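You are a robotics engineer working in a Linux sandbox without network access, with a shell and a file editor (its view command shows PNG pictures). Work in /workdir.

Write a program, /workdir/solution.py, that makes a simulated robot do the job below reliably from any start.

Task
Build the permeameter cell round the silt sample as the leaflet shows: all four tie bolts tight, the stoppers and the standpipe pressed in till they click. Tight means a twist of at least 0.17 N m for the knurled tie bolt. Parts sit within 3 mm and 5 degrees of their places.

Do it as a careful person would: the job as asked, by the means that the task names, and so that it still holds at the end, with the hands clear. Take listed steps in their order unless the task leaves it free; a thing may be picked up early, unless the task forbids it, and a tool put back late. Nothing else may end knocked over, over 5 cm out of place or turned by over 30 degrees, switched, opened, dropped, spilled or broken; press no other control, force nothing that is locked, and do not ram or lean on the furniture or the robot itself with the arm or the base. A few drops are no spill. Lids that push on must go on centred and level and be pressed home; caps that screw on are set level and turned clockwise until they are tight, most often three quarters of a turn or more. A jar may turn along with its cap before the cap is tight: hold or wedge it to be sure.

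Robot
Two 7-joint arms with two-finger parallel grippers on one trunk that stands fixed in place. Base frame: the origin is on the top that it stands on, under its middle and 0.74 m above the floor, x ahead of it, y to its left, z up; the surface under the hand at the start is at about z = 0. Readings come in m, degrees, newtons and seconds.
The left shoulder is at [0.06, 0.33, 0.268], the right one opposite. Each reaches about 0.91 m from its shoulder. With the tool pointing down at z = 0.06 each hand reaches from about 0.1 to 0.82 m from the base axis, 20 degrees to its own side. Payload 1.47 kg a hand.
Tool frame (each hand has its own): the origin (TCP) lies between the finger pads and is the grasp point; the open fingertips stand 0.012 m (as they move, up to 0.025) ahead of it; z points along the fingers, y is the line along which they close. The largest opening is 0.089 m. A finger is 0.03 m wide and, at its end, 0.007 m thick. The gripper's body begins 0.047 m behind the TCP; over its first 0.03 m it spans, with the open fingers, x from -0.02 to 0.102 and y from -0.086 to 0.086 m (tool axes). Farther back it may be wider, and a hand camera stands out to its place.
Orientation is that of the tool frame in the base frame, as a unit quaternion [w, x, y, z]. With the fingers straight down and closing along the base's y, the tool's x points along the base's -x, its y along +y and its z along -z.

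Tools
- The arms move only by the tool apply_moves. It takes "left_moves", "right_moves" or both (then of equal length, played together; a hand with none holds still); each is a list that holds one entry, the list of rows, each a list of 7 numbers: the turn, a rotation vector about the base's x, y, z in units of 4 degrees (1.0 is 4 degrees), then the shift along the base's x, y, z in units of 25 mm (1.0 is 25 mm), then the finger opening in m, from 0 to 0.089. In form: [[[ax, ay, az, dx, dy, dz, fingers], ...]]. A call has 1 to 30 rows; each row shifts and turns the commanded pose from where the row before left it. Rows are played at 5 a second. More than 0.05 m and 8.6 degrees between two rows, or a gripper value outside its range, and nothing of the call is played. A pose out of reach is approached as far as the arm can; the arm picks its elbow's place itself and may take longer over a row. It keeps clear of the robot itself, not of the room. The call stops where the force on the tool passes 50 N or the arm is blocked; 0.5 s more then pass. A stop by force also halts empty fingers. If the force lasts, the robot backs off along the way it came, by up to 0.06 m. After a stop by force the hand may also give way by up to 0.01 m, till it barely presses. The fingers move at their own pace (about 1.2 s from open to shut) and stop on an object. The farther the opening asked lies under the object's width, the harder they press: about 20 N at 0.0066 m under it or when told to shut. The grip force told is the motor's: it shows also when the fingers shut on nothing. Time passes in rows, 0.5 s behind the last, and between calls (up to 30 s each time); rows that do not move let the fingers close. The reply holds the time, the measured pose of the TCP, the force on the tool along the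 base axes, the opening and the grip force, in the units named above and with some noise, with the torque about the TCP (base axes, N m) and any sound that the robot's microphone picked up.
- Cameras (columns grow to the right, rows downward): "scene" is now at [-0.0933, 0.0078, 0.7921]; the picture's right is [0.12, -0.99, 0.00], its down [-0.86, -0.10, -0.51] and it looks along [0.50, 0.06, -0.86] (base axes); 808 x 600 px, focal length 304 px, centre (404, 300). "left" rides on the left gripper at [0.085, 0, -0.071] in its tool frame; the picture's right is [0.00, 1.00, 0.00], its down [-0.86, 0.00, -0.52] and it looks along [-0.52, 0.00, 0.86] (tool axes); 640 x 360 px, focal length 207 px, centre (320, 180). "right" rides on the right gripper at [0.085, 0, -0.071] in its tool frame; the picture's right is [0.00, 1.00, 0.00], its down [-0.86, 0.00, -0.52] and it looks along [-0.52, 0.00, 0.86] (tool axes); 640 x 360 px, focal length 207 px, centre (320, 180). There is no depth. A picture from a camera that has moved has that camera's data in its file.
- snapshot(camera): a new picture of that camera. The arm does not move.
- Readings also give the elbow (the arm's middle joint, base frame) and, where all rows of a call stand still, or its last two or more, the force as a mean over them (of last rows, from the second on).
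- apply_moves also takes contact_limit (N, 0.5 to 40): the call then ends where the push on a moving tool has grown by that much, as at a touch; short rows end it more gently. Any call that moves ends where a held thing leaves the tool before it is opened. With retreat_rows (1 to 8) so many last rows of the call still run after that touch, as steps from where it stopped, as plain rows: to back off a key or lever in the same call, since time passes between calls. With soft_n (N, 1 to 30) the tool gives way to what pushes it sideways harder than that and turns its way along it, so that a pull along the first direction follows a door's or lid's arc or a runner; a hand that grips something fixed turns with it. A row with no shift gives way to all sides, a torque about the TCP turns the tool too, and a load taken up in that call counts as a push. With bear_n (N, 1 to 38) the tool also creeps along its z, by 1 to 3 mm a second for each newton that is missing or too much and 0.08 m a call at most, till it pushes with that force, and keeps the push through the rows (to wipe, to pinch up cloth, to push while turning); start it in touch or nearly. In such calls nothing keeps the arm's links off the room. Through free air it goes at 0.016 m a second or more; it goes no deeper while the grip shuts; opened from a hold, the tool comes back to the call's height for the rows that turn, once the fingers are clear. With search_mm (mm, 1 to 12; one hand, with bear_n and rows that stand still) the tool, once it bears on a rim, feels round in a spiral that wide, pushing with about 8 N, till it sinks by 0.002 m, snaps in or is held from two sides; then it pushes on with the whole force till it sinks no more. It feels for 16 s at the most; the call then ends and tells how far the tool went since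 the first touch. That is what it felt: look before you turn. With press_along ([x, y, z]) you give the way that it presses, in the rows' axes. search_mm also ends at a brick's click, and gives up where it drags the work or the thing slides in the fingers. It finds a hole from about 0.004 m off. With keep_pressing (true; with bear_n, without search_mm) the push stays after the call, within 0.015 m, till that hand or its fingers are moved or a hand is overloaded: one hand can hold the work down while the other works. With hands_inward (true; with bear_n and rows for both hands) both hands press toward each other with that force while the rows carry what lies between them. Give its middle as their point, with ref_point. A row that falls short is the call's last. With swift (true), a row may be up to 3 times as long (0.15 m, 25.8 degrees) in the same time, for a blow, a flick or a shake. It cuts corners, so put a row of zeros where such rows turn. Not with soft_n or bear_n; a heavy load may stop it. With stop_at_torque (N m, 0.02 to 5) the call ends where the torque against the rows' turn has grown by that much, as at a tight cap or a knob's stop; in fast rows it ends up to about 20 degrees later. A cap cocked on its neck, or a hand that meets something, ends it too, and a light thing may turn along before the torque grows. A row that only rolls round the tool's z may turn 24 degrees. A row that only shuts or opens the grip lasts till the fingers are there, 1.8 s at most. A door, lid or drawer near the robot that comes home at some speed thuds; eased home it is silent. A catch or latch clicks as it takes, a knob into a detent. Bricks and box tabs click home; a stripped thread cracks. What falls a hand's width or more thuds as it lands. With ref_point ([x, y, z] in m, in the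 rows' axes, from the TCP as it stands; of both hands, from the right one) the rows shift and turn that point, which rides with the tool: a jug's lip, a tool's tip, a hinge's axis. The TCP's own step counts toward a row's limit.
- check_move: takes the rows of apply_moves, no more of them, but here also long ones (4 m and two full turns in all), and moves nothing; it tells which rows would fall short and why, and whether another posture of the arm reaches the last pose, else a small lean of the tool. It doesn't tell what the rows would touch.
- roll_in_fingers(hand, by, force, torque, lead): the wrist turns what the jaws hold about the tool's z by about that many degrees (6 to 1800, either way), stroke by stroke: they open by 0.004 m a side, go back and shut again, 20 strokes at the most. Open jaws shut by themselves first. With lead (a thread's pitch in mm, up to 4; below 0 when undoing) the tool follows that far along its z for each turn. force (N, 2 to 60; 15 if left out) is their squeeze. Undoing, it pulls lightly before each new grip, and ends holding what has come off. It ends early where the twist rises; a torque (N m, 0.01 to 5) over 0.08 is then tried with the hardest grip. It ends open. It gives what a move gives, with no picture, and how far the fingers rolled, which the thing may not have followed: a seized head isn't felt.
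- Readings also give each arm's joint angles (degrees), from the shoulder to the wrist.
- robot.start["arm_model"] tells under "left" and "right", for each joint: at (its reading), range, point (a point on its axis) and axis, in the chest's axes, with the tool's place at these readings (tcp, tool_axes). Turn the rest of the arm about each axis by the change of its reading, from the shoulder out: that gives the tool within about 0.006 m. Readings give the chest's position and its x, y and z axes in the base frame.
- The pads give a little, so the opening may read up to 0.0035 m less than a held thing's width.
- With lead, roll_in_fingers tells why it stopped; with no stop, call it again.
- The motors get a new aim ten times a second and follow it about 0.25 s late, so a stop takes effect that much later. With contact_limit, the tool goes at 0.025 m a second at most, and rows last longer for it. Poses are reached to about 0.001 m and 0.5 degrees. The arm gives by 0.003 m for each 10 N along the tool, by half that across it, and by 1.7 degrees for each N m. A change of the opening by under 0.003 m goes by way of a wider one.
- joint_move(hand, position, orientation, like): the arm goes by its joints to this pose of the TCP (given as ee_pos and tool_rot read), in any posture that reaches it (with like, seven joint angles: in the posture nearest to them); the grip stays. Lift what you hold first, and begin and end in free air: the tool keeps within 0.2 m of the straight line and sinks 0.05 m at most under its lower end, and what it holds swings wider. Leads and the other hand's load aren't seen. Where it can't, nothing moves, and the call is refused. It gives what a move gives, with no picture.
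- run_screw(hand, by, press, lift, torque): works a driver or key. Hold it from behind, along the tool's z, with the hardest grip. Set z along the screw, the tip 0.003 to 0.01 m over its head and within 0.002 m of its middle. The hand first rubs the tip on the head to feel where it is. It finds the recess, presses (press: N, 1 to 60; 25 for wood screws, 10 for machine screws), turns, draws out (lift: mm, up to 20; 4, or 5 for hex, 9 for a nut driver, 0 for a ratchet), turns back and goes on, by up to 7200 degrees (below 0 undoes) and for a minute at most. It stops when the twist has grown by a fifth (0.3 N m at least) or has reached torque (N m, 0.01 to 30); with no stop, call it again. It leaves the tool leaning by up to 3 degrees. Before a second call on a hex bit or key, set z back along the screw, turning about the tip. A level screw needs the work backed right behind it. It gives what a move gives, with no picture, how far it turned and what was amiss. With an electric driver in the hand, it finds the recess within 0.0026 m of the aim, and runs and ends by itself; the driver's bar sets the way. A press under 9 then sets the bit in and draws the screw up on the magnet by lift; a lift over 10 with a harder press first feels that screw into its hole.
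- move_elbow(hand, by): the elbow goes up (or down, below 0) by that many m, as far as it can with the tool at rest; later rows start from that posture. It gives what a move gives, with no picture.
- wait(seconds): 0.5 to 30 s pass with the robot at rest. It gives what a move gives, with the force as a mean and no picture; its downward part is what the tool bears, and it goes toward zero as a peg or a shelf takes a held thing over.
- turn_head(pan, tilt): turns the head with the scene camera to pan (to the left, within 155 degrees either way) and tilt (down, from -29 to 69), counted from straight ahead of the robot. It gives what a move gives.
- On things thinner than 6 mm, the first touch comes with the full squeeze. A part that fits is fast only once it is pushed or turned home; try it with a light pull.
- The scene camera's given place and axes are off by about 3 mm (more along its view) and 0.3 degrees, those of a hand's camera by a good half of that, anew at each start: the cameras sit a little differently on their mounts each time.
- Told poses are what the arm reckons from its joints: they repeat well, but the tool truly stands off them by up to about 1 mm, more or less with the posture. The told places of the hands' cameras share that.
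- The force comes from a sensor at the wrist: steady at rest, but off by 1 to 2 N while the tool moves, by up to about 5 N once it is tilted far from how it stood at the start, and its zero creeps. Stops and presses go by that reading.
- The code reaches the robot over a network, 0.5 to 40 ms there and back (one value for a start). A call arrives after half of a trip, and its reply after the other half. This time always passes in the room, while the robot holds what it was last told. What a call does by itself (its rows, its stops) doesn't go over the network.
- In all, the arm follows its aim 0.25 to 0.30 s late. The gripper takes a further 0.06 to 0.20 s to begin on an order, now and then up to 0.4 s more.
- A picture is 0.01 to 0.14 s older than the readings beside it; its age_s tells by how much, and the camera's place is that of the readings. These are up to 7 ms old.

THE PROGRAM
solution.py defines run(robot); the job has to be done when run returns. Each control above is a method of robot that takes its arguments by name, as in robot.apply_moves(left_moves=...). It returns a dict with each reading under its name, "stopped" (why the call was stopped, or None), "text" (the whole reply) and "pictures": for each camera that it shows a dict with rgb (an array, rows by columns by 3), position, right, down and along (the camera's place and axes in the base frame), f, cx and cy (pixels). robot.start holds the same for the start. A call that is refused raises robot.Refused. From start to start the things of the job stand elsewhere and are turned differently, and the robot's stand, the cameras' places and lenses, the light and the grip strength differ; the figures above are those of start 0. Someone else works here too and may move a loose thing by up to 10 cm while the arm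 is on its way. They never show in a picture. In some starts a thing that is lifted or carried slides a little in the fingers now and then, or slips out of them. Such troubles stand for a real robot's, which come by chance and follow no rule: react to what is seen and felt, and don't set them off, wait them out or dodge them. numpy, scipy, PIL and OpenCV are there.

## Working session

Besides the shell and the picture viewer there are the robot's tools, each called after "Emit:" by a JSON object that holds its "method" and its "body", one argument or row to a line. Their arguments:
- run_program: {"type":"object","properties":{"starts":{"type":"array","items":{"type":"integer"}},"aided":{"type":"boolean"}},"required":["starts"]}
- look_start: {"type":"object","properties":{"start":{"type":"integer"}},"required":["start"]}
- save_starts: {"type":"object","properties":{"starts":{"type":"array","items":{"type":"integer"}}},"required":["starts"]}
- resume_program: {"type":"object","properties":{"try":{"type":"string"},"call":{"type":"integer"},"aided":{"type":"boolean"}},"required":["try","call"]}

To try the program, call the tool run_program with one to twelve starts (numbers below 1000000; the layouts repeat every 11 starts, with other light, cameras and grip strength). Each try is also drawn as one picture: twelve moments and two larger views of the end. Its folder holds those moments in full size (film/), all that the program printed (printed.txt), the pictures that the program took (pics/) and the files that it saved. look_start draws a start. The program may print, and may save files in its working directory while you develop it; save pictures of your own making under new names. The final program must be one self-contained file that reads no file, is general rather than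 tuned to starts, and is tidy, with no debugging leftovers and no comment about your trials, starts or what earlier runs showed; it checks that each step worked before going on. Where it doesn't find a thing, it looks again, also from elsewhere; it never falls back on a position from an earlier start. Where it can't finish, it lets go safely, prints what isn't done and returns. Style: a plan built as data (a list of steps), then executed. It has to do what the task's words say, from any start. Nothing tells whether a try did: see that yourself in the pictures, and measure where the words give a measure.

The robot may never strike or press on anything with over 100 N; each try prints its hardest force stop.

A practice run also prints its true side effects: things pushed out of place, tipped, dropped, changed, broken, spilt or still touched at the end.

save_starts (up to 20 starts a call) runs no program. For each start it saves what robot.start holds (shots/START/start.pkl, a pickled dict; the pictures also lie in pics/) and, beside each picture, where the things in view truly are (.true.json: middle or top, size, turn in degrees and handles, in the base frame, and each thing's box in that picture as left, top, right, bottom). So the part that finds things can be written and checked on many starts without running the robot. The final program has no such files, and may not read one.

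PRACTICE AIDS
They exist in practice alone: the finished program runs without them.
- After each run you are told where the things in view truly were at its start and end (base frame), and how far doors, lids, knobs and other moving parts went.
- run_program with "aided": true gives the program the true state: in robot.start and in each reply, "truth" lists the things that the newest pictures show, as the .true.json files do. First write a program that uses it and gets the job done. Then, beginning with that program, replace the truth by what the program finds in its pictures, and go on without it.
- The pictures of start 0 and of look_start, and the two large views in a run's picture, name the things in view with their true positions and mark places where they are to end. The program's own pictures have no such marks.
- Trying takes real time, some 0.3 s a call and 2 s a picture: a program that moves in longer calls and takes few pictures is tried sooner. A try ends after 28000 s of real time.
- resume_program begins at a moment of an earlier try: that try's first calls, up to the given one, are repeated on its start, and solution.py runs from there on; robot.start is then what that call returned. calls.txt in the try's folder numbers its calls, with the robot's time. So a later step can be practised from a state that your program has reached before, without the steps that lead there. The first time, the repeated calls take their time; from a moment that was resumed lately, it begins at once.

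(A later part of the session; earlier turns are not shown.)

View /tmp/scenes.png

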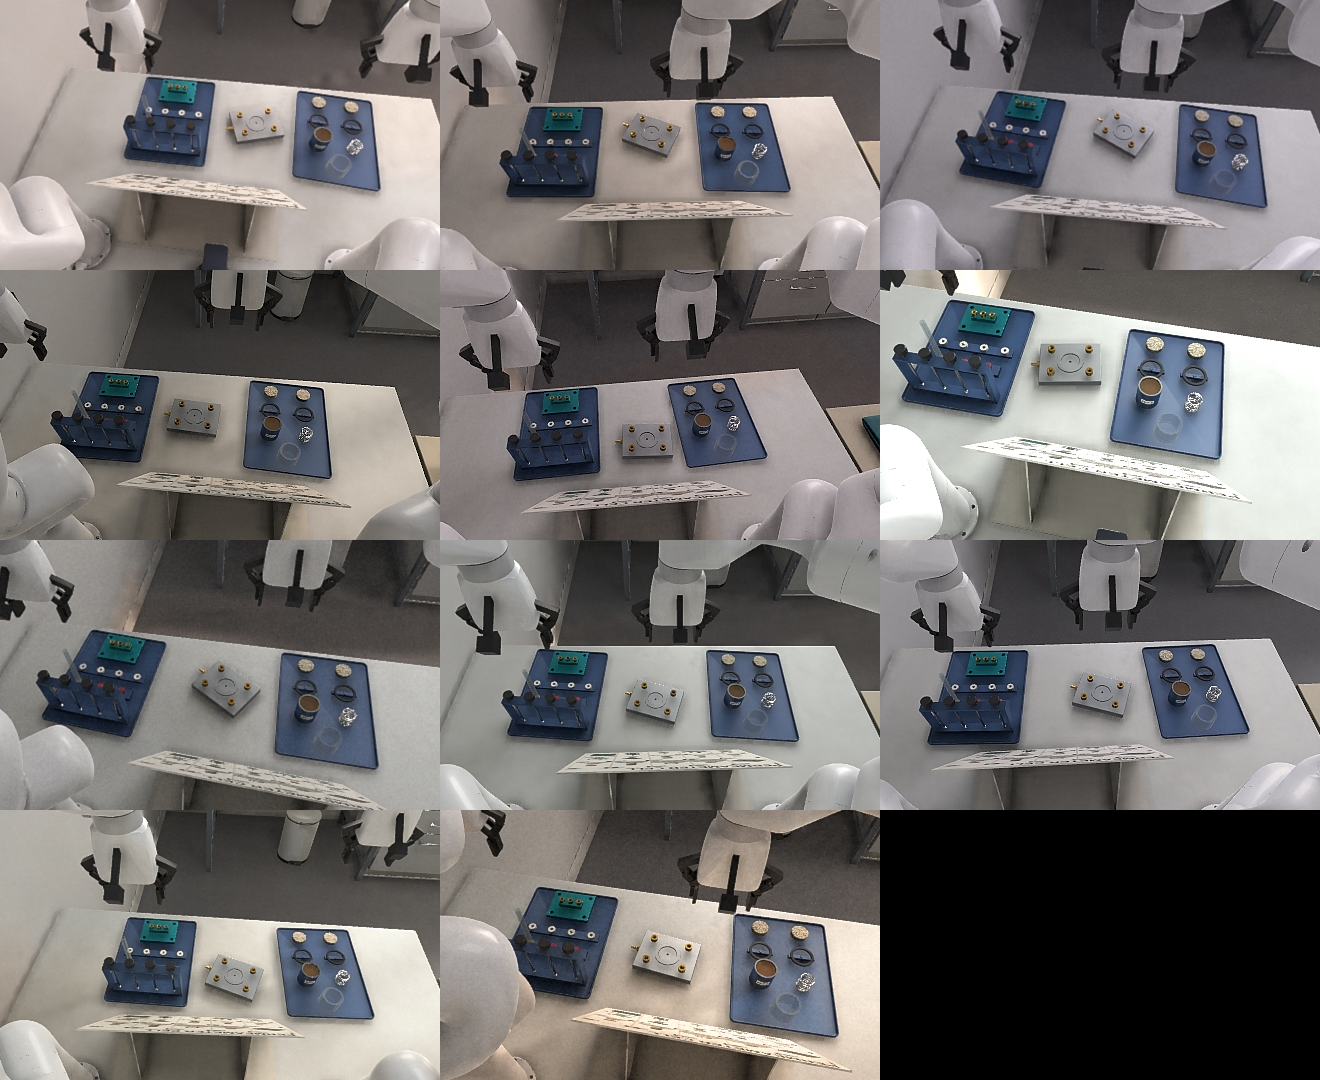

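```bash
mkdir -p /workdir/dev && cd /workdir && cat > dev/lib0.py <<'EOF'
import numpy as np, time
from scipy.spatial.transform import Rotation as Rot
from PIL import Image
def q2R(q): return Rot.from_quat([q[1],q[2],q[3],q[0]]).as_matrix()
def R2q(R):
    q=Rot.from_matrix(R).as_quat(); return [float(q[3]),float(q[0]),float(q[1]),float(q[2])]
DOWN=np.array([[-1,0,0],[0,1,0],[0,0,-1.]])
def Rz(d): return Rot.from_euler('z',d,degrees=True).as_matrix()
def Ry(d): return Rot.from_euler('y',d,degrees=True).as_matrix()
def Rx(d): return Rot.from_euler('x',d,degrees=True).as_matrix()
class Bot:
    def __init__(s,robot):
        s.r=robot; s.last=robot.start
        s.p={h:np.array(robot.start[h+'_ee_pos']) for h in('left','right')}
        s.R={h:q2R(robot.start[h+'_tool_rot']) for h in('left','right')}
        s.g={h:0.089 for h in('left','right')}
    def sync(s,h):
        s.p[h]=np.array(s.last[h+'_ee_pos']); s.R[h]=q2R(s.last[h+'_tool_rot'])
    def move(s,h,p=None,R=None,g=None,step=0.04,astep=8,**kw):
        s.sync(h)
        p=s.p[h] if p is None else np.array(p,float); R=s.R[h] if R is None else R
        if g is not None: s.g[h]=g
        d=p-s.p[h]; rv=np.degrees(Rot.from_matrix(R@s.R[h].T).as_rotvec())
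        n=int(max(1,np.ceil(np.linalg.norm(d)/step),np.ceil(np.linalg.norm(rv)/astep)))
        row=[*(rv/n/4),*(d/n/0.025),s.g[h]]; row=[float(x) for x in row]
        while n>0:
            k=min(n,30); n-=k
            t=time.time()
            s.last=s.r.apply_moves(**{h+'_moves':[[row]*k]},**kw)
            if s.last['stopped']: print('STOP',s.last['stopped']); break
        return s.last
    def jm(s,h,p,R,like=None):
        kw={} if like is None else {'like':like}
        s.last=s.r.joint_move(hand=h,position=[float(x) for x in p],orientation=R2q(R),**kw); return s.last
    def snap(s,c):
        r=s.r.snapshot(camera=c); return r['pictures'][c]
EOF
cat dev/lib0.py > solution.py; cat >> solution.py <<'EOF'
def run(robot):
    b=Bot(robot)
    r=b.move('right',[0.43,-0.33,0.33]); print(r['text']); print(r.keys(), r['pictures'].keys())
    r=b.move('left',[0.42,0.3,0.33]);
    for yaw in (90,-90):
        rr=robot.check_move(left_moves=[[[0,0,yaw/4,0,0,0,0.089]]]); print(yaw,rr['text'] if isinstance(rr,dict) else rr)
    r=b.move('left',R=Rz(90)@DOWN); print(r['text'])
    r=b.move('left',R=Rz(180)@DOWN); print(r['text'])
    r=robot.snapshot(camera='left'); print(r['text'], r.keys())
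    R=Ry(20)@Rz(180)@DOWN
    b.move('left',[0.36,0.1,0.26],R); b.snap('left')
    b.move('left',[0.36,-0.05,0.26],R); b.snap('left')
    print(b.last['text'])
EOF
```

```text
(no output)
```

Emit:
{"method": "run_program", "body": {
  "starts": [0],
  "aided": true
}}

```text
start 0: the program ran to its end; ended at 12 s after 11 calls; force stops 0; side effects: none; picture: runs/002_start0/film.png
truly, at the start (base frame, m): permeameter base middle [0.477, -0.078, 0.017], turned 107.0 degrees; porous stone middle [0.592, -0.291, 0.011], turned 85.0 degrees; rubber gasket middle [0.514, -0.285, 0.015], turned 85.0 degrees; sample ring middle [0.433, -0.278, 0.032], turned 85.0 degrees; porous stone middle [0.584, -0.395, 0.011], turned 85.0 degrees; rubber gasket middle [0.506, -0.389, 0.015], turned 85.0 degrees; cell spring middle [0.424, -0.382, 0.021], turned 85.0 degrees; cell collar middle [0.351, -0.324, 0.026], turned 85.0 degrees; cell head plate middle [0.583, 0.177, 0.023], turned 90.0 degrees; bolt bush middle [0.493, 0.096, 0.013], turned 90.0 degrees; bolt bush middle [0.493, 0.15, 0.013], turned 90.0 degrees; bolt bush middle [0.493, 0.204, 0.013], turned 90.0 degrees; bolt bush middle [0.493, 0.258, 0.013], turned 90.0 degrees; knurled tie bolt middle [0.359, 0.097, 0.078], turned 90.0 degrees; knurled tie bolt middle [0.359, 0.151, 0.078], turned 90.0 degrees; knurled tie bolt middle [0.359, 0.205, 0.078], turned 90.0 degrees
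truly, at the end (base frame, m): permeameter base middle [0.477, -0.078, 0.017], turned 107.0 degrees; porous stone middle [0.592, -0.291, 0.011], turned 85.0 degrees; rubber gasket middle [0.514, -0.285, 0.015], turned 85.0 degrees; sample ring middle [0.433, -0.278, 0.032], turned 85.0 degrees; porous stone middle [0.584, -0.395, 0.011], turned 85.0 degrees; rubber gasket middle [0.506, -0.389, 0.015], turned 85.0 degrees; cell spring middle [0.424, -0.382, 0.021], turned 85.0 degrees; cell collar middle [0.351, -0.324, 0.026], turned 85.0 degrees; cell head plate middle [0.583, 0.177, 0.023], turned 90.0 degrees; bolt bush middle [0.493, 0.096, 0.013], turned 90.0 degrees; bolt bush middle [0.493, 0.15, 0.013], turned 90.0 degrees; bolt bush middle [0.493, 0.204, 0.013], turned 90.0 degrees; bolt bush middle [0.493, 0.258, 0.013], turned 90.0 degrees; knurled tie bolt middle [0.359, 0.097, 0.078], turned 90.0 degrees; knurled tie bolt middle [0.359, 0.151, 0.078], turned 90.0 degrees; knurled tie bolt middle [0.359, 0.205, 0.078], turned 90.0 degrees
st pose)
time_s: 4.8
left_ee_pos: [0.4202, 0.2994, 0.3301]
left_tool_rot: [0.0, -0.707, 0.708, 0.001]
left_force: [-0.3, -0.1, -0.1]
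left_wrist_torque: [0.01, -0.05, 0.0]
left_gripper_width: 0.0887
left_gripper_force: 0.2
left_joint angles: [27.7, -24.2, -18.2, 122.3, -7.5, 80.9, -77.9]
left_elbow: [0.002, 0.3789, 0.556]
right_ee_pos: [0.43, -0.33, 0.3301]
right_tool_rot: [0.0, 0.0, 1.0, 0.0]
right_force: [-0.1, 0.4, 0.1]
right_wrist_torque: [-0.07, -0.01, -0.01]
right_gripper_width: 0.0887
right_gripper_force: 0.0
right_joint angles: [66.6, -37.3, -48.4, 119.6, -26.9, 87.6, -154.0]
right_elbow: [0.036, -0.483, 0.522]
left joints allow a turn about the tool's z of: [160.0, -270.0]
chest position: [0.0, 0.0002, 0.2679]
chest axes: [[1.0, 0.0, 0.0], [0.0, 1.0, 0.0], [0.0, 0.0, 1.0]]
head pan, tilt: [6.7, 59.5]
time_s: 7.7
left_ee_pos: [0.4204, 0.2999, 0.3301]
left_tool_rot: [0.001, 1.0, -0.001, -0.001]
left_force: [0.2, 0.0, 0.2]
left_wrist_torque: [0.0, 0.02, 0.0]
left_gripper_width: 0.0887
left_gripper_force: 0.2
left_joint angles: [11.2, -22.8, -5.2, 122.4, -1.9, 80.4, 6.6]
left_elbow: [-0.0029, 0.3469, 0.5581]
right_ee_pos: [0.43, -0.33, 0.3301]
right_tool_rot: [0.0, 0.0, 1.0, 0.0]
right_force: [0.1, -0.1, 0.0]
right_wrist_torque: [0.01, 0.02, 0.0]
right_gripper_width: 0.0887
right_gripper_force: 0.1
right_joint angles: [66.6, -37.3, -48.4, 119.6, -26.9, 87.6, -154.0]
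right_elbow: [0.036, -0.483, 0.522]
left joints allow a turn about the tool's z of: [250.0, -180.0]
chest position: [0.0, 0.0002, 0.2679]
chest axes: [[1.0, 0.0, 0.0], [0.0, 1.0, 0.0], [0.0, 0.0, 1.0]]
head pan, tilt: [6.7, 59.5]
taken dict_keys(['stopped', 'text', 'taken', 'truth', 'pictures'])
time_s: 11.7
left_ee_pos: [0.3602, -0.0488, 0.2601]
left_tool_rot: [0.005, 0.984, -0.001, -0.175]
left_force: [0.1, 0.0, 0.3]
left_wrist_torque: [0.01, 0.0, -0.01]
left_gripper_width: 0.0887
left_gripper_force: 0.0
left_joint angles: [29.0, 13.2, 17.5, 95.4, 11.0, 85.8, 44.3]
left_elbow: [0.1531, 0.2599, 0.5418]
right_ee_pos: [0.43, -0.33, 0.3301]
right_tool_rot: [0.0, 0.0, 1.0, 0.0]
right_force: [-0.1, -0.5, -0.1]
right_wrist_torque: [0.07, -0.02, 0.0]
right_gripper_width: 0.0887
right_gripper_force: 0.1
right_joint angles: [66.6, -37.3, -48.4, 119.6, -26.9, 87.6, -154.0]
right_elbow: [0.036, -0.483, 0.522]
left joints allow a turn about the tool's z of: [220.0, -130.0]
chest position: [0.0, 0.0002, 0.2679]
chest axes: [[1.0, 0.0, 0.0], [0.0, 1.0, 0.0], [0.0, 0.0, 1.0]]
head pan, tilt: [6.7, 59.5]
```

```bash
cd /workdir; ls -R runs | head -60; cat runs/002_start0/calls.txt; head -40 runs/002_start0/printed.txt
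```

```text
runs:
002_start0

runs/002_start0:
calls.txt
film
film.png
pics
printed.txt
solution.py

runs/002_start0/film:
00_0s.png
01_0s.png
02_0s.png
03_8s.png
04_8s.png
05_8s.png
06_8s.png
07_8s.png
08_8s.png
09_12s.png
10_12s.png
11_12s.png

runs/002_start0/pics:
000_left.json
000_left.png
000_right.json
000_right.png
000_scene.json
000_scene.png
008_left.json
008_left.png
010_left.json
010_left.png
012_left.json
012_left.png
1 0.8 s apply_moves
2 1.8 s apply_moves
3 1.8 s check_move
4 1.8 s check_move
5 4.8 s apply_moves
6 7.7 s apply_moves
7 7.8 s snapshot
8 9.5 s apply_moves
9 9.6 s snapshot
10 11.7 s apply_moves
11 11.8 s snapshot
time_s: 0.8
left_ee_pos: [0.3969, 0.2375, 0.3135]
left_tool_rot: [0.001, 0.0, 1.0, 0.0]
left_force: [-0.1, 0.0, 0.1]
left_wrist_torque: [0.01, -0.02, 0.0]
left_gripper_width: 0.0887
left_gripper_force: 0.1
left_joint angles: [48.9, -28.9, -26.3, 126.9, -12.7, 79.6, -152.2]
left_elbow: [0.0112, 0.4209, 0.547]
right_ee_pos: [0.4301, -0.3301, 0.3305]
right_tool_rot: [0.001, 0.0, 1.0, 0.0]
right_force: [-0.1, 0.5, 0.5]
right_wrist_torque: [-0.07, -0.01, 0.0]
right_gripper_width: 0.0887
right_gripper_force: 0.2
right_joint angles: [66.6, -37.4, -48.3, 119.6, -27.0, 87.6, -154.0]
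right_elbow: [0.036, -0.483, 0.522]
right joints allow a turn about the tool's z of: [360.0, -60.0]
chest position: [0.0, 0.0002, 0.2679]
chest axes: [[1.0, 0.0, 0.0], [0.0, 1.0, 0.0], [0.0, 0.0, 1.0]]
head pan, tilt: [6.7, 59.5]
dict_keys(['stopped', 'text', 'time_s', 'left_ee_pos', 'left_tool_rot', 'left_force', 'left_wrist_torque', 'left_gripper_width', 'left_gripper_force', 'left_joint angles', 'left_elbow', 'right_ee_pos', 'right_tool_rot', 'right_force', 'right_wrist_torque', 'right_gripper_width', 'right_gripper_force', 'right_joint angles', 'right_elbow', "right joints allow a turn about the tool's z of", 'chest position', 'chest axes', 'head pan, tilt', 'truth', 'pictures']) dict_keys([])
90 every row is in reach
-90 left hand would fall short: row 1 (row 1: the arm would meet the robot's body; short by 0.0 m and 13.0 degrees; another posture of the arm reaches the last pose)
time_s: 4.8
left_ee_pos: [0.4202, 0.2994, 0.3301]
left_tool_rot: [0.0, -0.707, 0.708, 0.001]
left_force: [-0.3, -0.1, -0.1]
left_wrist_torque: [0.01, -0.05, 0.0]
left_gripper_width: 0.0887
left_gripper_force: 0.2
left_joint angles: [27.7, -24.2, -18.2, 122.3, -7.5, 80.9, -77.9]
left_elbow: [0.002, 0.3789, 0.556]
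right_ee_pos: [0.43, -0.33, 0.3301]
right_tool_rot: [0.0, 0.0, 1.0, 0.0]
right_force: [-0.1, 0.4, 0.1]
right_wrist_torque: [-0.07, -0.01, -0.01]
right_gripper_width: 0.0887
right_gripper_force: 0.0
right_joint angles: [66.6, -37.3, -48.4, 119.6, -26.9, 87.6, -154.0]
```

```bash
cd /workdir; python3 -c "
from PIL import Image
ims=[Image.open(f'runs/002_start0/pics/{n}_left.png') for n in ('008','010','012')]
W=Image.new('RGB',(1280,720*2))
W.paste(ims[1].resize((1280,720),Image.LANCZOS),(0,0)); W.paste(ims[2].resize((1280,720),Image.LANCZOS),(0,720))
W.save('/tmp/a.png')"
```

```text
(no output)
```

View /tmp/a.png

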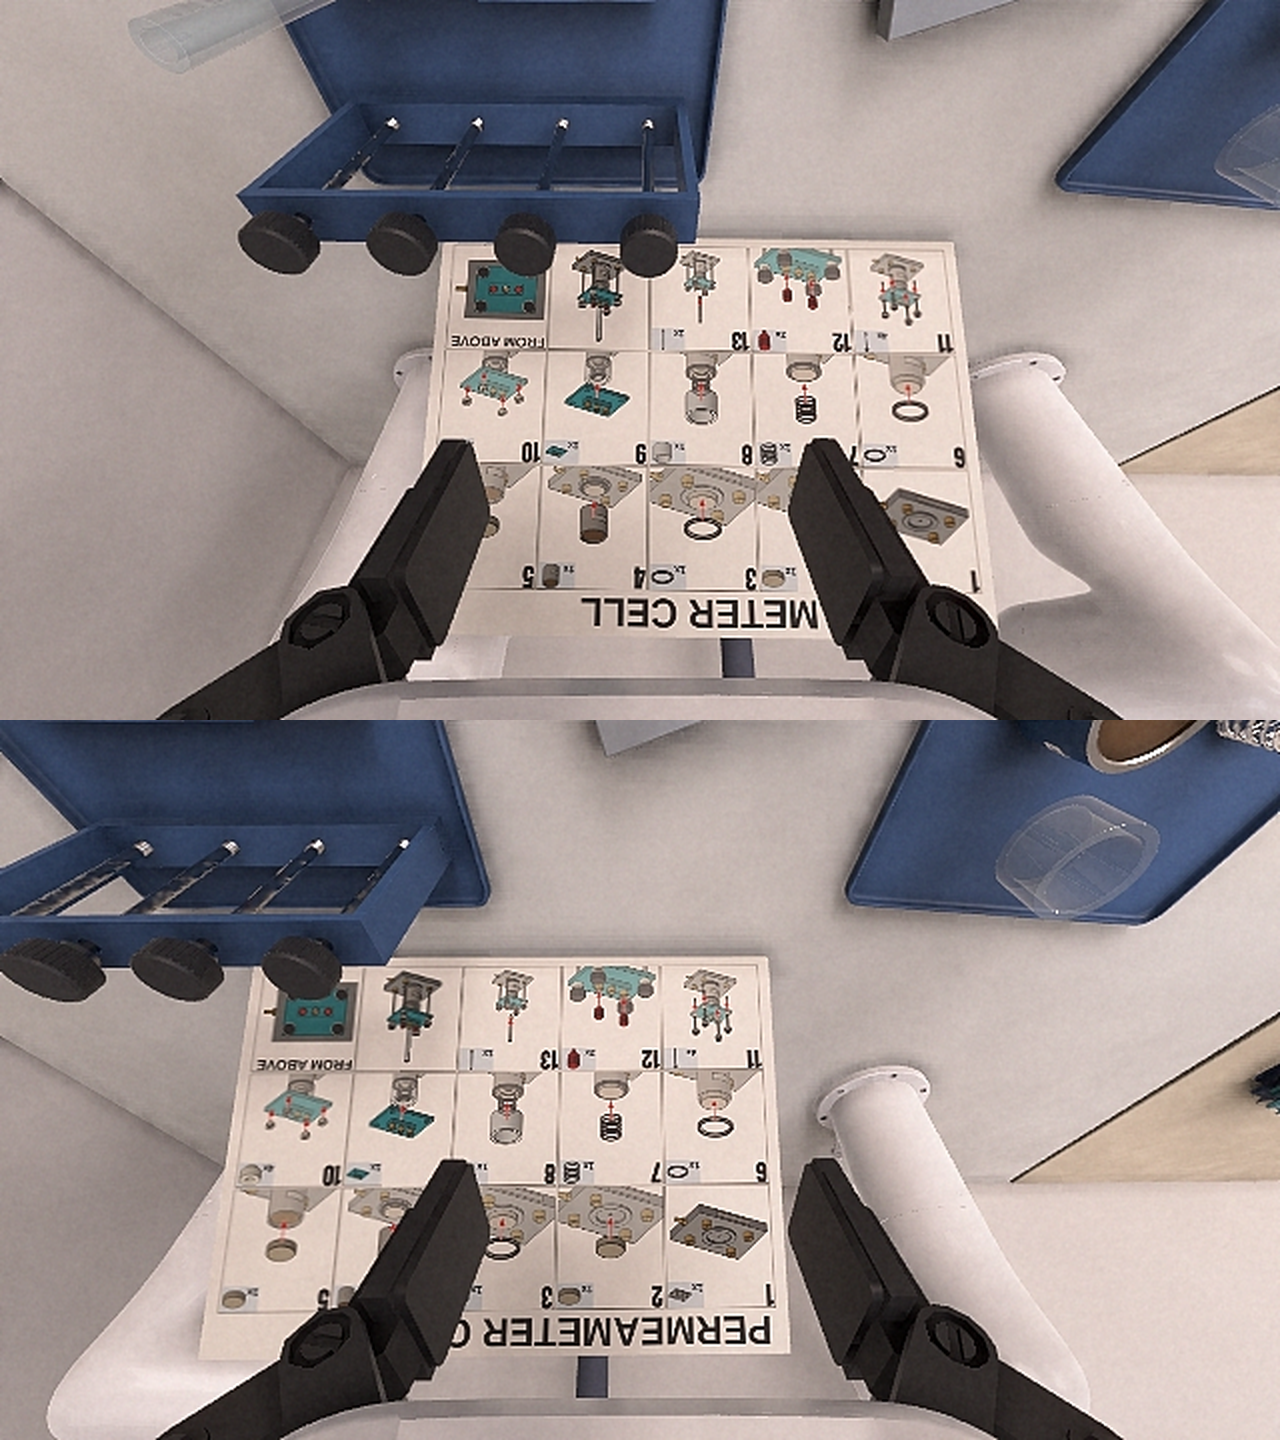

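View /workdir/runs/002_start0/film.png

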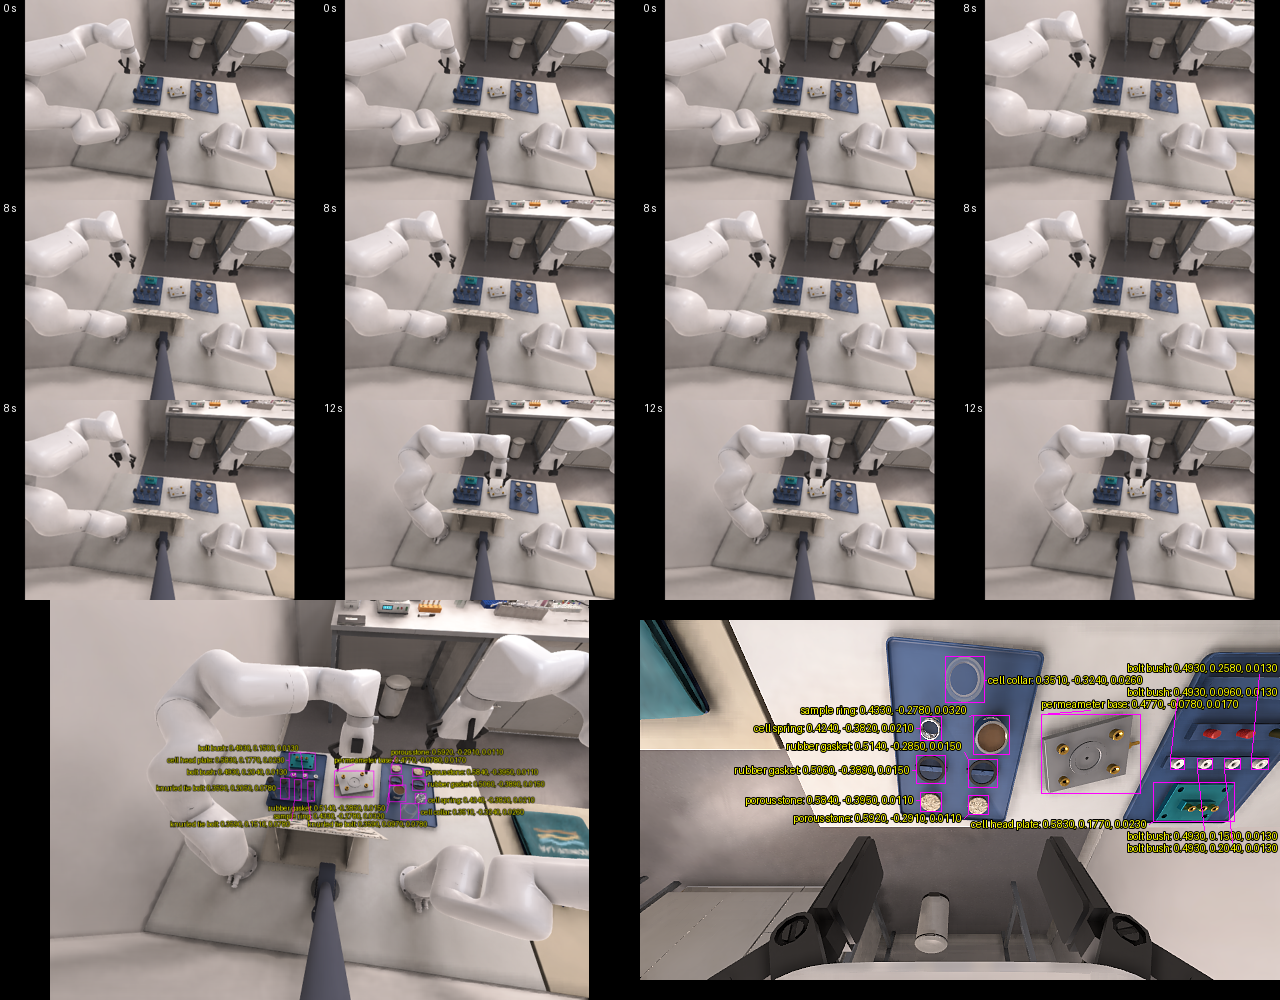

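```bash
cd /workdir; cat > dev/geo.py <<'EOF'
import json,numpy as np,cv2
from PIL import Image
class Cam:
    def __init__(s,path):
        if isinstance(path,dict): d=path; s.rgb=d['rgb']
        else:
            d=json.load(open(path+'.json')); s.rgb=np.array(Image.open(path+'.png').convert('RGB'))
        s.d=dict(d,rgb=s.rgb)
        s.p=np.array(d['position']); s.R=np.array([d['right'],d['down'],d['along']]); s.f=d['f']; s.c=np.array([d['cx'],d['cy']])
    def ray(s,u,v): 
        r=s.R.T@np.array([(u-s.c[0])/s.f,(v-s.c[1])/s.f,1]); return r/np.linalg.norm(r)
    def onz(s,u,v,z):
        r=s.ray(u,v); return s.p+r*(z-s.p[2])/r[2]
    def proj(s,P):
        q=(np.asarray(P)-s.p)@s.R.T; return q[...,:2]/q[...,2:]*s.f+s.c
    def ortho(s,o,ex,ey,w,h,res):
        u=(np.arange(int(w/res))+.5)*res-w/2; v=(np.arange(int(h/res))+.5)*res-h/2
        P=np.array(o)+u[None,:,None]*np.array(ex)+v[:,None,None]*np.array(ey)
        uv=(s.proj(P)-0.5).astype(np.float32)
        return cv2.remap(s.rgb,uv[...,0],uv[...,1],cv2.INTER_CUBIC)
def tri(obs):
    A=np.zeros((3,3));b=np.zeros(3)
    for c,u,v in obs:
        r=c.ray(u,v);M=np.eye(3)-np.outer(r,r);A+=M;b+=M@c.p
    return np.linalg.solve(A,b)
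def sheet(paths,out,cols=2,scale=1,crop=None):
    ims=[Image.open(p) if isinstance(p,str) else Image.fromarray(p) for p in paths]
    if crop: ims=[m.crop(crop) for m in ims]
    w=int(max(m.width for m in ims)*scale);h=int(max(m.height for m in ims)*scale)
    W=Image.new('RGB',(w*cols,h*((len(ims)+cols-1)//cols)))
    for i,m in enumerate(ims): W.paste(m.resize((int(m.width*scale),int(m.height*scale)),Image.LANCZOS),((i%cols)*w,(i//cols)*h))
    W.save(out)
EOF
cd dev; python3 -c "
from geo import *
a=Cam('../runs/002_start0/pics/010_left');b=Cam('../runs/002_start0/pics/012_left')
print(tri([(a,955/2,241/2),(b,768/2,(957-720)/2)]))
print(tri([(a,998/2,642/2),(b,790/2,(1353-720)/2)]))
print(tri([(a,413/2,634/2),(b,199/2,(1358-720)/2)]))
print(tri([(a,649/2,247/2),(b,300/2,(965-720)/2)]))
"
```

```text
[ 0.26370456 -0.15587392  0.00720018]
[ 0.10919793 -0.15709765  0.26506878]
[0.12253964 0.25473939 0.26565184]
[0.35597701 0.09634522 0.14592188]
```

```bash
cd /workdir; cat dev/lib0.py > solution.py; cat >> solution.py <<'EOF'
CAM=np.array([0.085,0,-0.071]); AL=np.array([-0.5176,0,0.8556])
def view(b,h,tgt,dist,R):
    p=np.array(tgt)-R@(CAM+AL*dist)
    r=b.move(h,p,R); print(h,np.round(p,3),r[h+'_ee_pos'],r['stopped']); b.snap(h)
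def run(robot):
    b=Bot(robot)
    b.move('left',[0.42,0.3,0.35])
    b.move('left',R=Rz(90)@DOWN); b.move('left',R=Rz(179)@DOWN)
    R=Ry(28)@Rz(180)@DOWN
    for y,z in ((0.17,0.19),(0.05,0.19),(-0.08,0.19),(-0.08,0.11),(0.0,0.12),(0.15,0.15)):
        x=0.264-(z-0.007)*0.595
        view(b,'left',[x,y,z],0.16,R)
    b.move('left',[0.42,0.2,0.35],Rz(179)@DOWN)
    view(b,'left',[0.50,0.177,0.01],0.33,Rz(179)@DOWN)
    view(b,'left',[0.55,0.15,0.01],0.3,Rz(179)@DOWN)
    view(b,'left',[0.583,0.15,0.02],0.19,Rz(179)@DOWN)
    view(b,'left',[0.50,0.10,0.02],0.19,Rz(179)@DOWN)
    b.move('left',[0.55,0.05,0.3])
    view(b,'left',[0.477,-0.078,0.02],0.17,Rz(179)@DOWN)
    view(b,'left',[0.477,-0.078,0.02],0.17,Ry(30)@Rz(179)@DOWN)
    b.move('left',[0.55,0.05,0.3])
    view(b,'left',[0.44,0.177,0.08],0.3,Ry(30)@Rz(179)@DOWN)
    b.move('left',[0.5,0.3,0.35],Rz(179)@DOWN)
    # right tray
    view(b,'right',[0.588,-0.34,0.01],0.17,DOWN)
    view(b,'right',[0.51,-0.34,0.01],0.2,DOWN)
    view(b,'right',[0.43,-0.34,0.03],0.18,DOWN)
    view(b,'right',[0.35,-0.324,0.03],0.18,DOWN)
    b.move('right',[0.45,-0.33,0.2],Rz(90)@DOWN)
    view(b,'right',[0.55,-0.39,0.01],0.16,Rx(30)@Rz(90)@DOWN)
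    view(b,'right',[0.42,-0.38,0.03],0.2,Rx(25)@Rz(90)@DOWN)
    b.move('right',[0.45,-0.33,0.2],Rz(179)@DOWN)
    view(b,'right',[0.55,-0.34,0.01],0.17,Ry(25)@Rz(179)@DOWN)
    view(b,'right',[0.43,-0.34,0.03],0.19,Ry(25)@Rz(179)@DOWN)
    b.move('right',[0.45,-0.33,0.3],Rz(179)@DOWN)
EOF
```

```text
(no output)
```

Emit:
{"method": "run_program", "body": {
  "starts": [0]
}}

```text
start 0: the program ran to its end; ended at 48 s after 52 calls; force stops 0; side effects: none; picture: runs/003_start0/film.png
truly, at the start (base frame, m): permeameter base middle [0.477, -0.078, 0.017], turned 107.0 degrees; porous stone middle [0.592, -0.291, 0.011], turned 85.0 degrees; rubber gasket middle [0.514, -0.285, 0.015], turned 85.0 degrees; sample ring middle [0.433, -0.278, 0.032], turned 85.0 degrees; porous stone middle [0.584, -0.395, 0.011], turned 85.0 degrees; rubber gasket middle [0.506, -0.389, 0.015], turned 85.0 degrees; cell spring middle [0.424, -0.382, 0.021], turned 85.0 degrees; cell collar middle [0.351, -0.324, 0.026], turned 85.0 degrees; cell head plate middle [0.583, 0.177, 0.023], turned 90.0 degrees; bolt bush middle [0.493, 0.096, 0.013], turned 90.0 degrees; bolt bush middle [0.493, 0.15, 0.013], turned 90.0 degrees; bolt bush middle [0.493, 0.204, 0.013], turned 90.0 degrees; bolt bush middle [0.493, 0.258, 0.013], turned 90.0 degrees; knurled tie bolt middle [0.359, 0.097, 0.078], turned 90.0 degrees; knurled tie bolt middle [0.359, 0.151, 0.078], turned 90.0 degrees; knurled tie bolt middle [0.359, 0.205, 0.078], turned 90.0 degrees
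truly, at the end (base frame, m): permeameter base middle [0.477, -0.078, 0.017], turned 107.0 degrees; porous stone middle [0.592, -0.291, 0.011], turned 85.0 degrees; rubber gasket middle [0.514, -0.285, 0.015], turned 85.0 degrees; sample ring middle [0.433, -0.278, 0.032], turned 85.0 degrees; porous stone middle [0.584, -0.395, 0.011], turned 85.0 degrees; rubber gasket middle [0.506, -0.389, 0.015], turned 85.0 degrees; cell spring middle [0.424, -0.382, 0.021], turned 85.0 degrees; cell collar middle [0.351, -0.324, 0.026], turned 85.0 degrees; cell head plate middle [0.583, 0.177, 0.023], turned 90.0 degrees; bolt bush middle [0.493, 0.096, 0.013], turned 90.0 degrees; bolt bush middle [0.493, 0.15, 0.013], turned 90.0 degrees; bolt bush middle [0.493, 0.204, 0.013], turned 90.0 degrees; bolt bush middle [0.493, 0.258, 0.013], turned 90.0 degrees; knurled tie bolt middle [0.359, 0.097, 0.078], turned 90.0 degrees; knurled tie bolt middle [0.359, 0.151, 0.078], turned 90.0 degrees; knurled tie bolt middle [0.359, 0.205, 0.078], turned 90.0 degrees
left [0.184 0.17  0.249] [0.183, 0.1705, 0.2495] None
left [0.184 0.05  0.249] [0.1845, 0.0492, 0.2495] None
left [ 0.184 -0.08   0.249] [0.1837, -0.0797, 0.248] None
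left [ 0.232 -0.08   0.169] [0.2326, -0.0791, 0.1701] None
left [0.226 0.    0.179] [0.2249, 0.0001, 0.1788] None
left [0.208 0.15  0.209] [0.2078, 0.1501, 0.209] None
left [0.586 0.176 0.221] [0.5848, 0.1757, 0.2232] None
left [0.62  0.149 0.196] [0.6204, 0.1479, 0.1943] None
left [0.596 0.15  0.112] [0.597, 0.1499, 0.1119] None
left [0.513 0.1   0.112] [0.5126, 0.1005, 0.1111] None
left [ 0.48  -0.078  0.094] [0.4805, -0.0787, 0.095] None
STOP stopped in row 4 (left hand): the arm was blocked (upper arm on something outside); the commanded pose is now the measured one
left [ 0.517 -0.078  0.083] [0.5142, -0.0796, 0.0901] stopped in row 4 (left hand): the arm was blocked (upper arm on something outside); the commanded pose is now the measured one
left [0.594 0.176 0.206] [0.5935, 0.1761, 0.2058] None
right [ 0.585 -0.34   0.084] [0.5858, -0.3405, 0.0851] None
right [ 0.491 -0.34   0.11 ] [0.4908, -0.3394, 0.1097] None
right [ 0.422 -0.34   0.113] [0.422, -0.3406, 0.1128] None
right [ 0.342 -0.324  0.113] [0.3415, -0.324, 0.1133] None
right [ 0.55  -0.421  0.068] [0.4128, -0.3258, 0.1713] None
right [ 0.42  -0.439  0.113] [0.4128, -0.3258, 0.1713] None
right [ 0.584 -0.34   0.076] [0.4119, -0.3234, 0.1725] None
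right [ 0.481 -0.34   0.107] [0.412, -0.3225, 0.1723] None
```

```bash
cd /workdir; ls runs/003_start0/pics/*.png; cd dev; python3 -c "
from geo import *
import glob
fs=sorted(glob.glob('../runs/003_start0/pics/*.png'))[3:]
sheet([np.array(Image.open(f).convert('RGB').rotate(180)) for f in fs[:6]],'/tmp/a.png',2,1.6,crop=(100,90,560,360))
sheet(fs[6:13],'/tmp/b.png',2,1.0)
sheet(fs[13:],'/tmp/c.png',2,1.0)
"
```

```text
runs/003_start0/pics/000_left.png
runs/003_start0/pics/000_right.png
runs/003_start0/pics/000_scene.png
runs/003_start0/pics/006_left.png
runs/003_start0/pics/008_left.png
runs/003_start0/pics/011_left.png
runs/003_start0/pics/013_left.png
runs/003_start0/pics/015_left.png
runs/003_start0/pics/017_left.png
runs/003_start0/pics/021_left.png
runs/003_start0/pics/023_left.png
runs/003_start0/pics/026_left.png
runs/003_start0/pics/028_left.png
runs/003_start0/pics/031_left.png
runs/003_start0/pics/034_left.png
runs/003_start0/pics/037_left.png
runs/003_start0/pics/041_right.png
runs/003_start0/pics/043_right.png
runs/003_start0/pics/045_right.png
runs/003_start0/pics/048_right.png
runs/003_start0/pics/051_right.png
runs/003_start0/pics/053_right.png
runs/003_start0/pics/057_right.png
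runs/003_start0/pics/059_right.png
```

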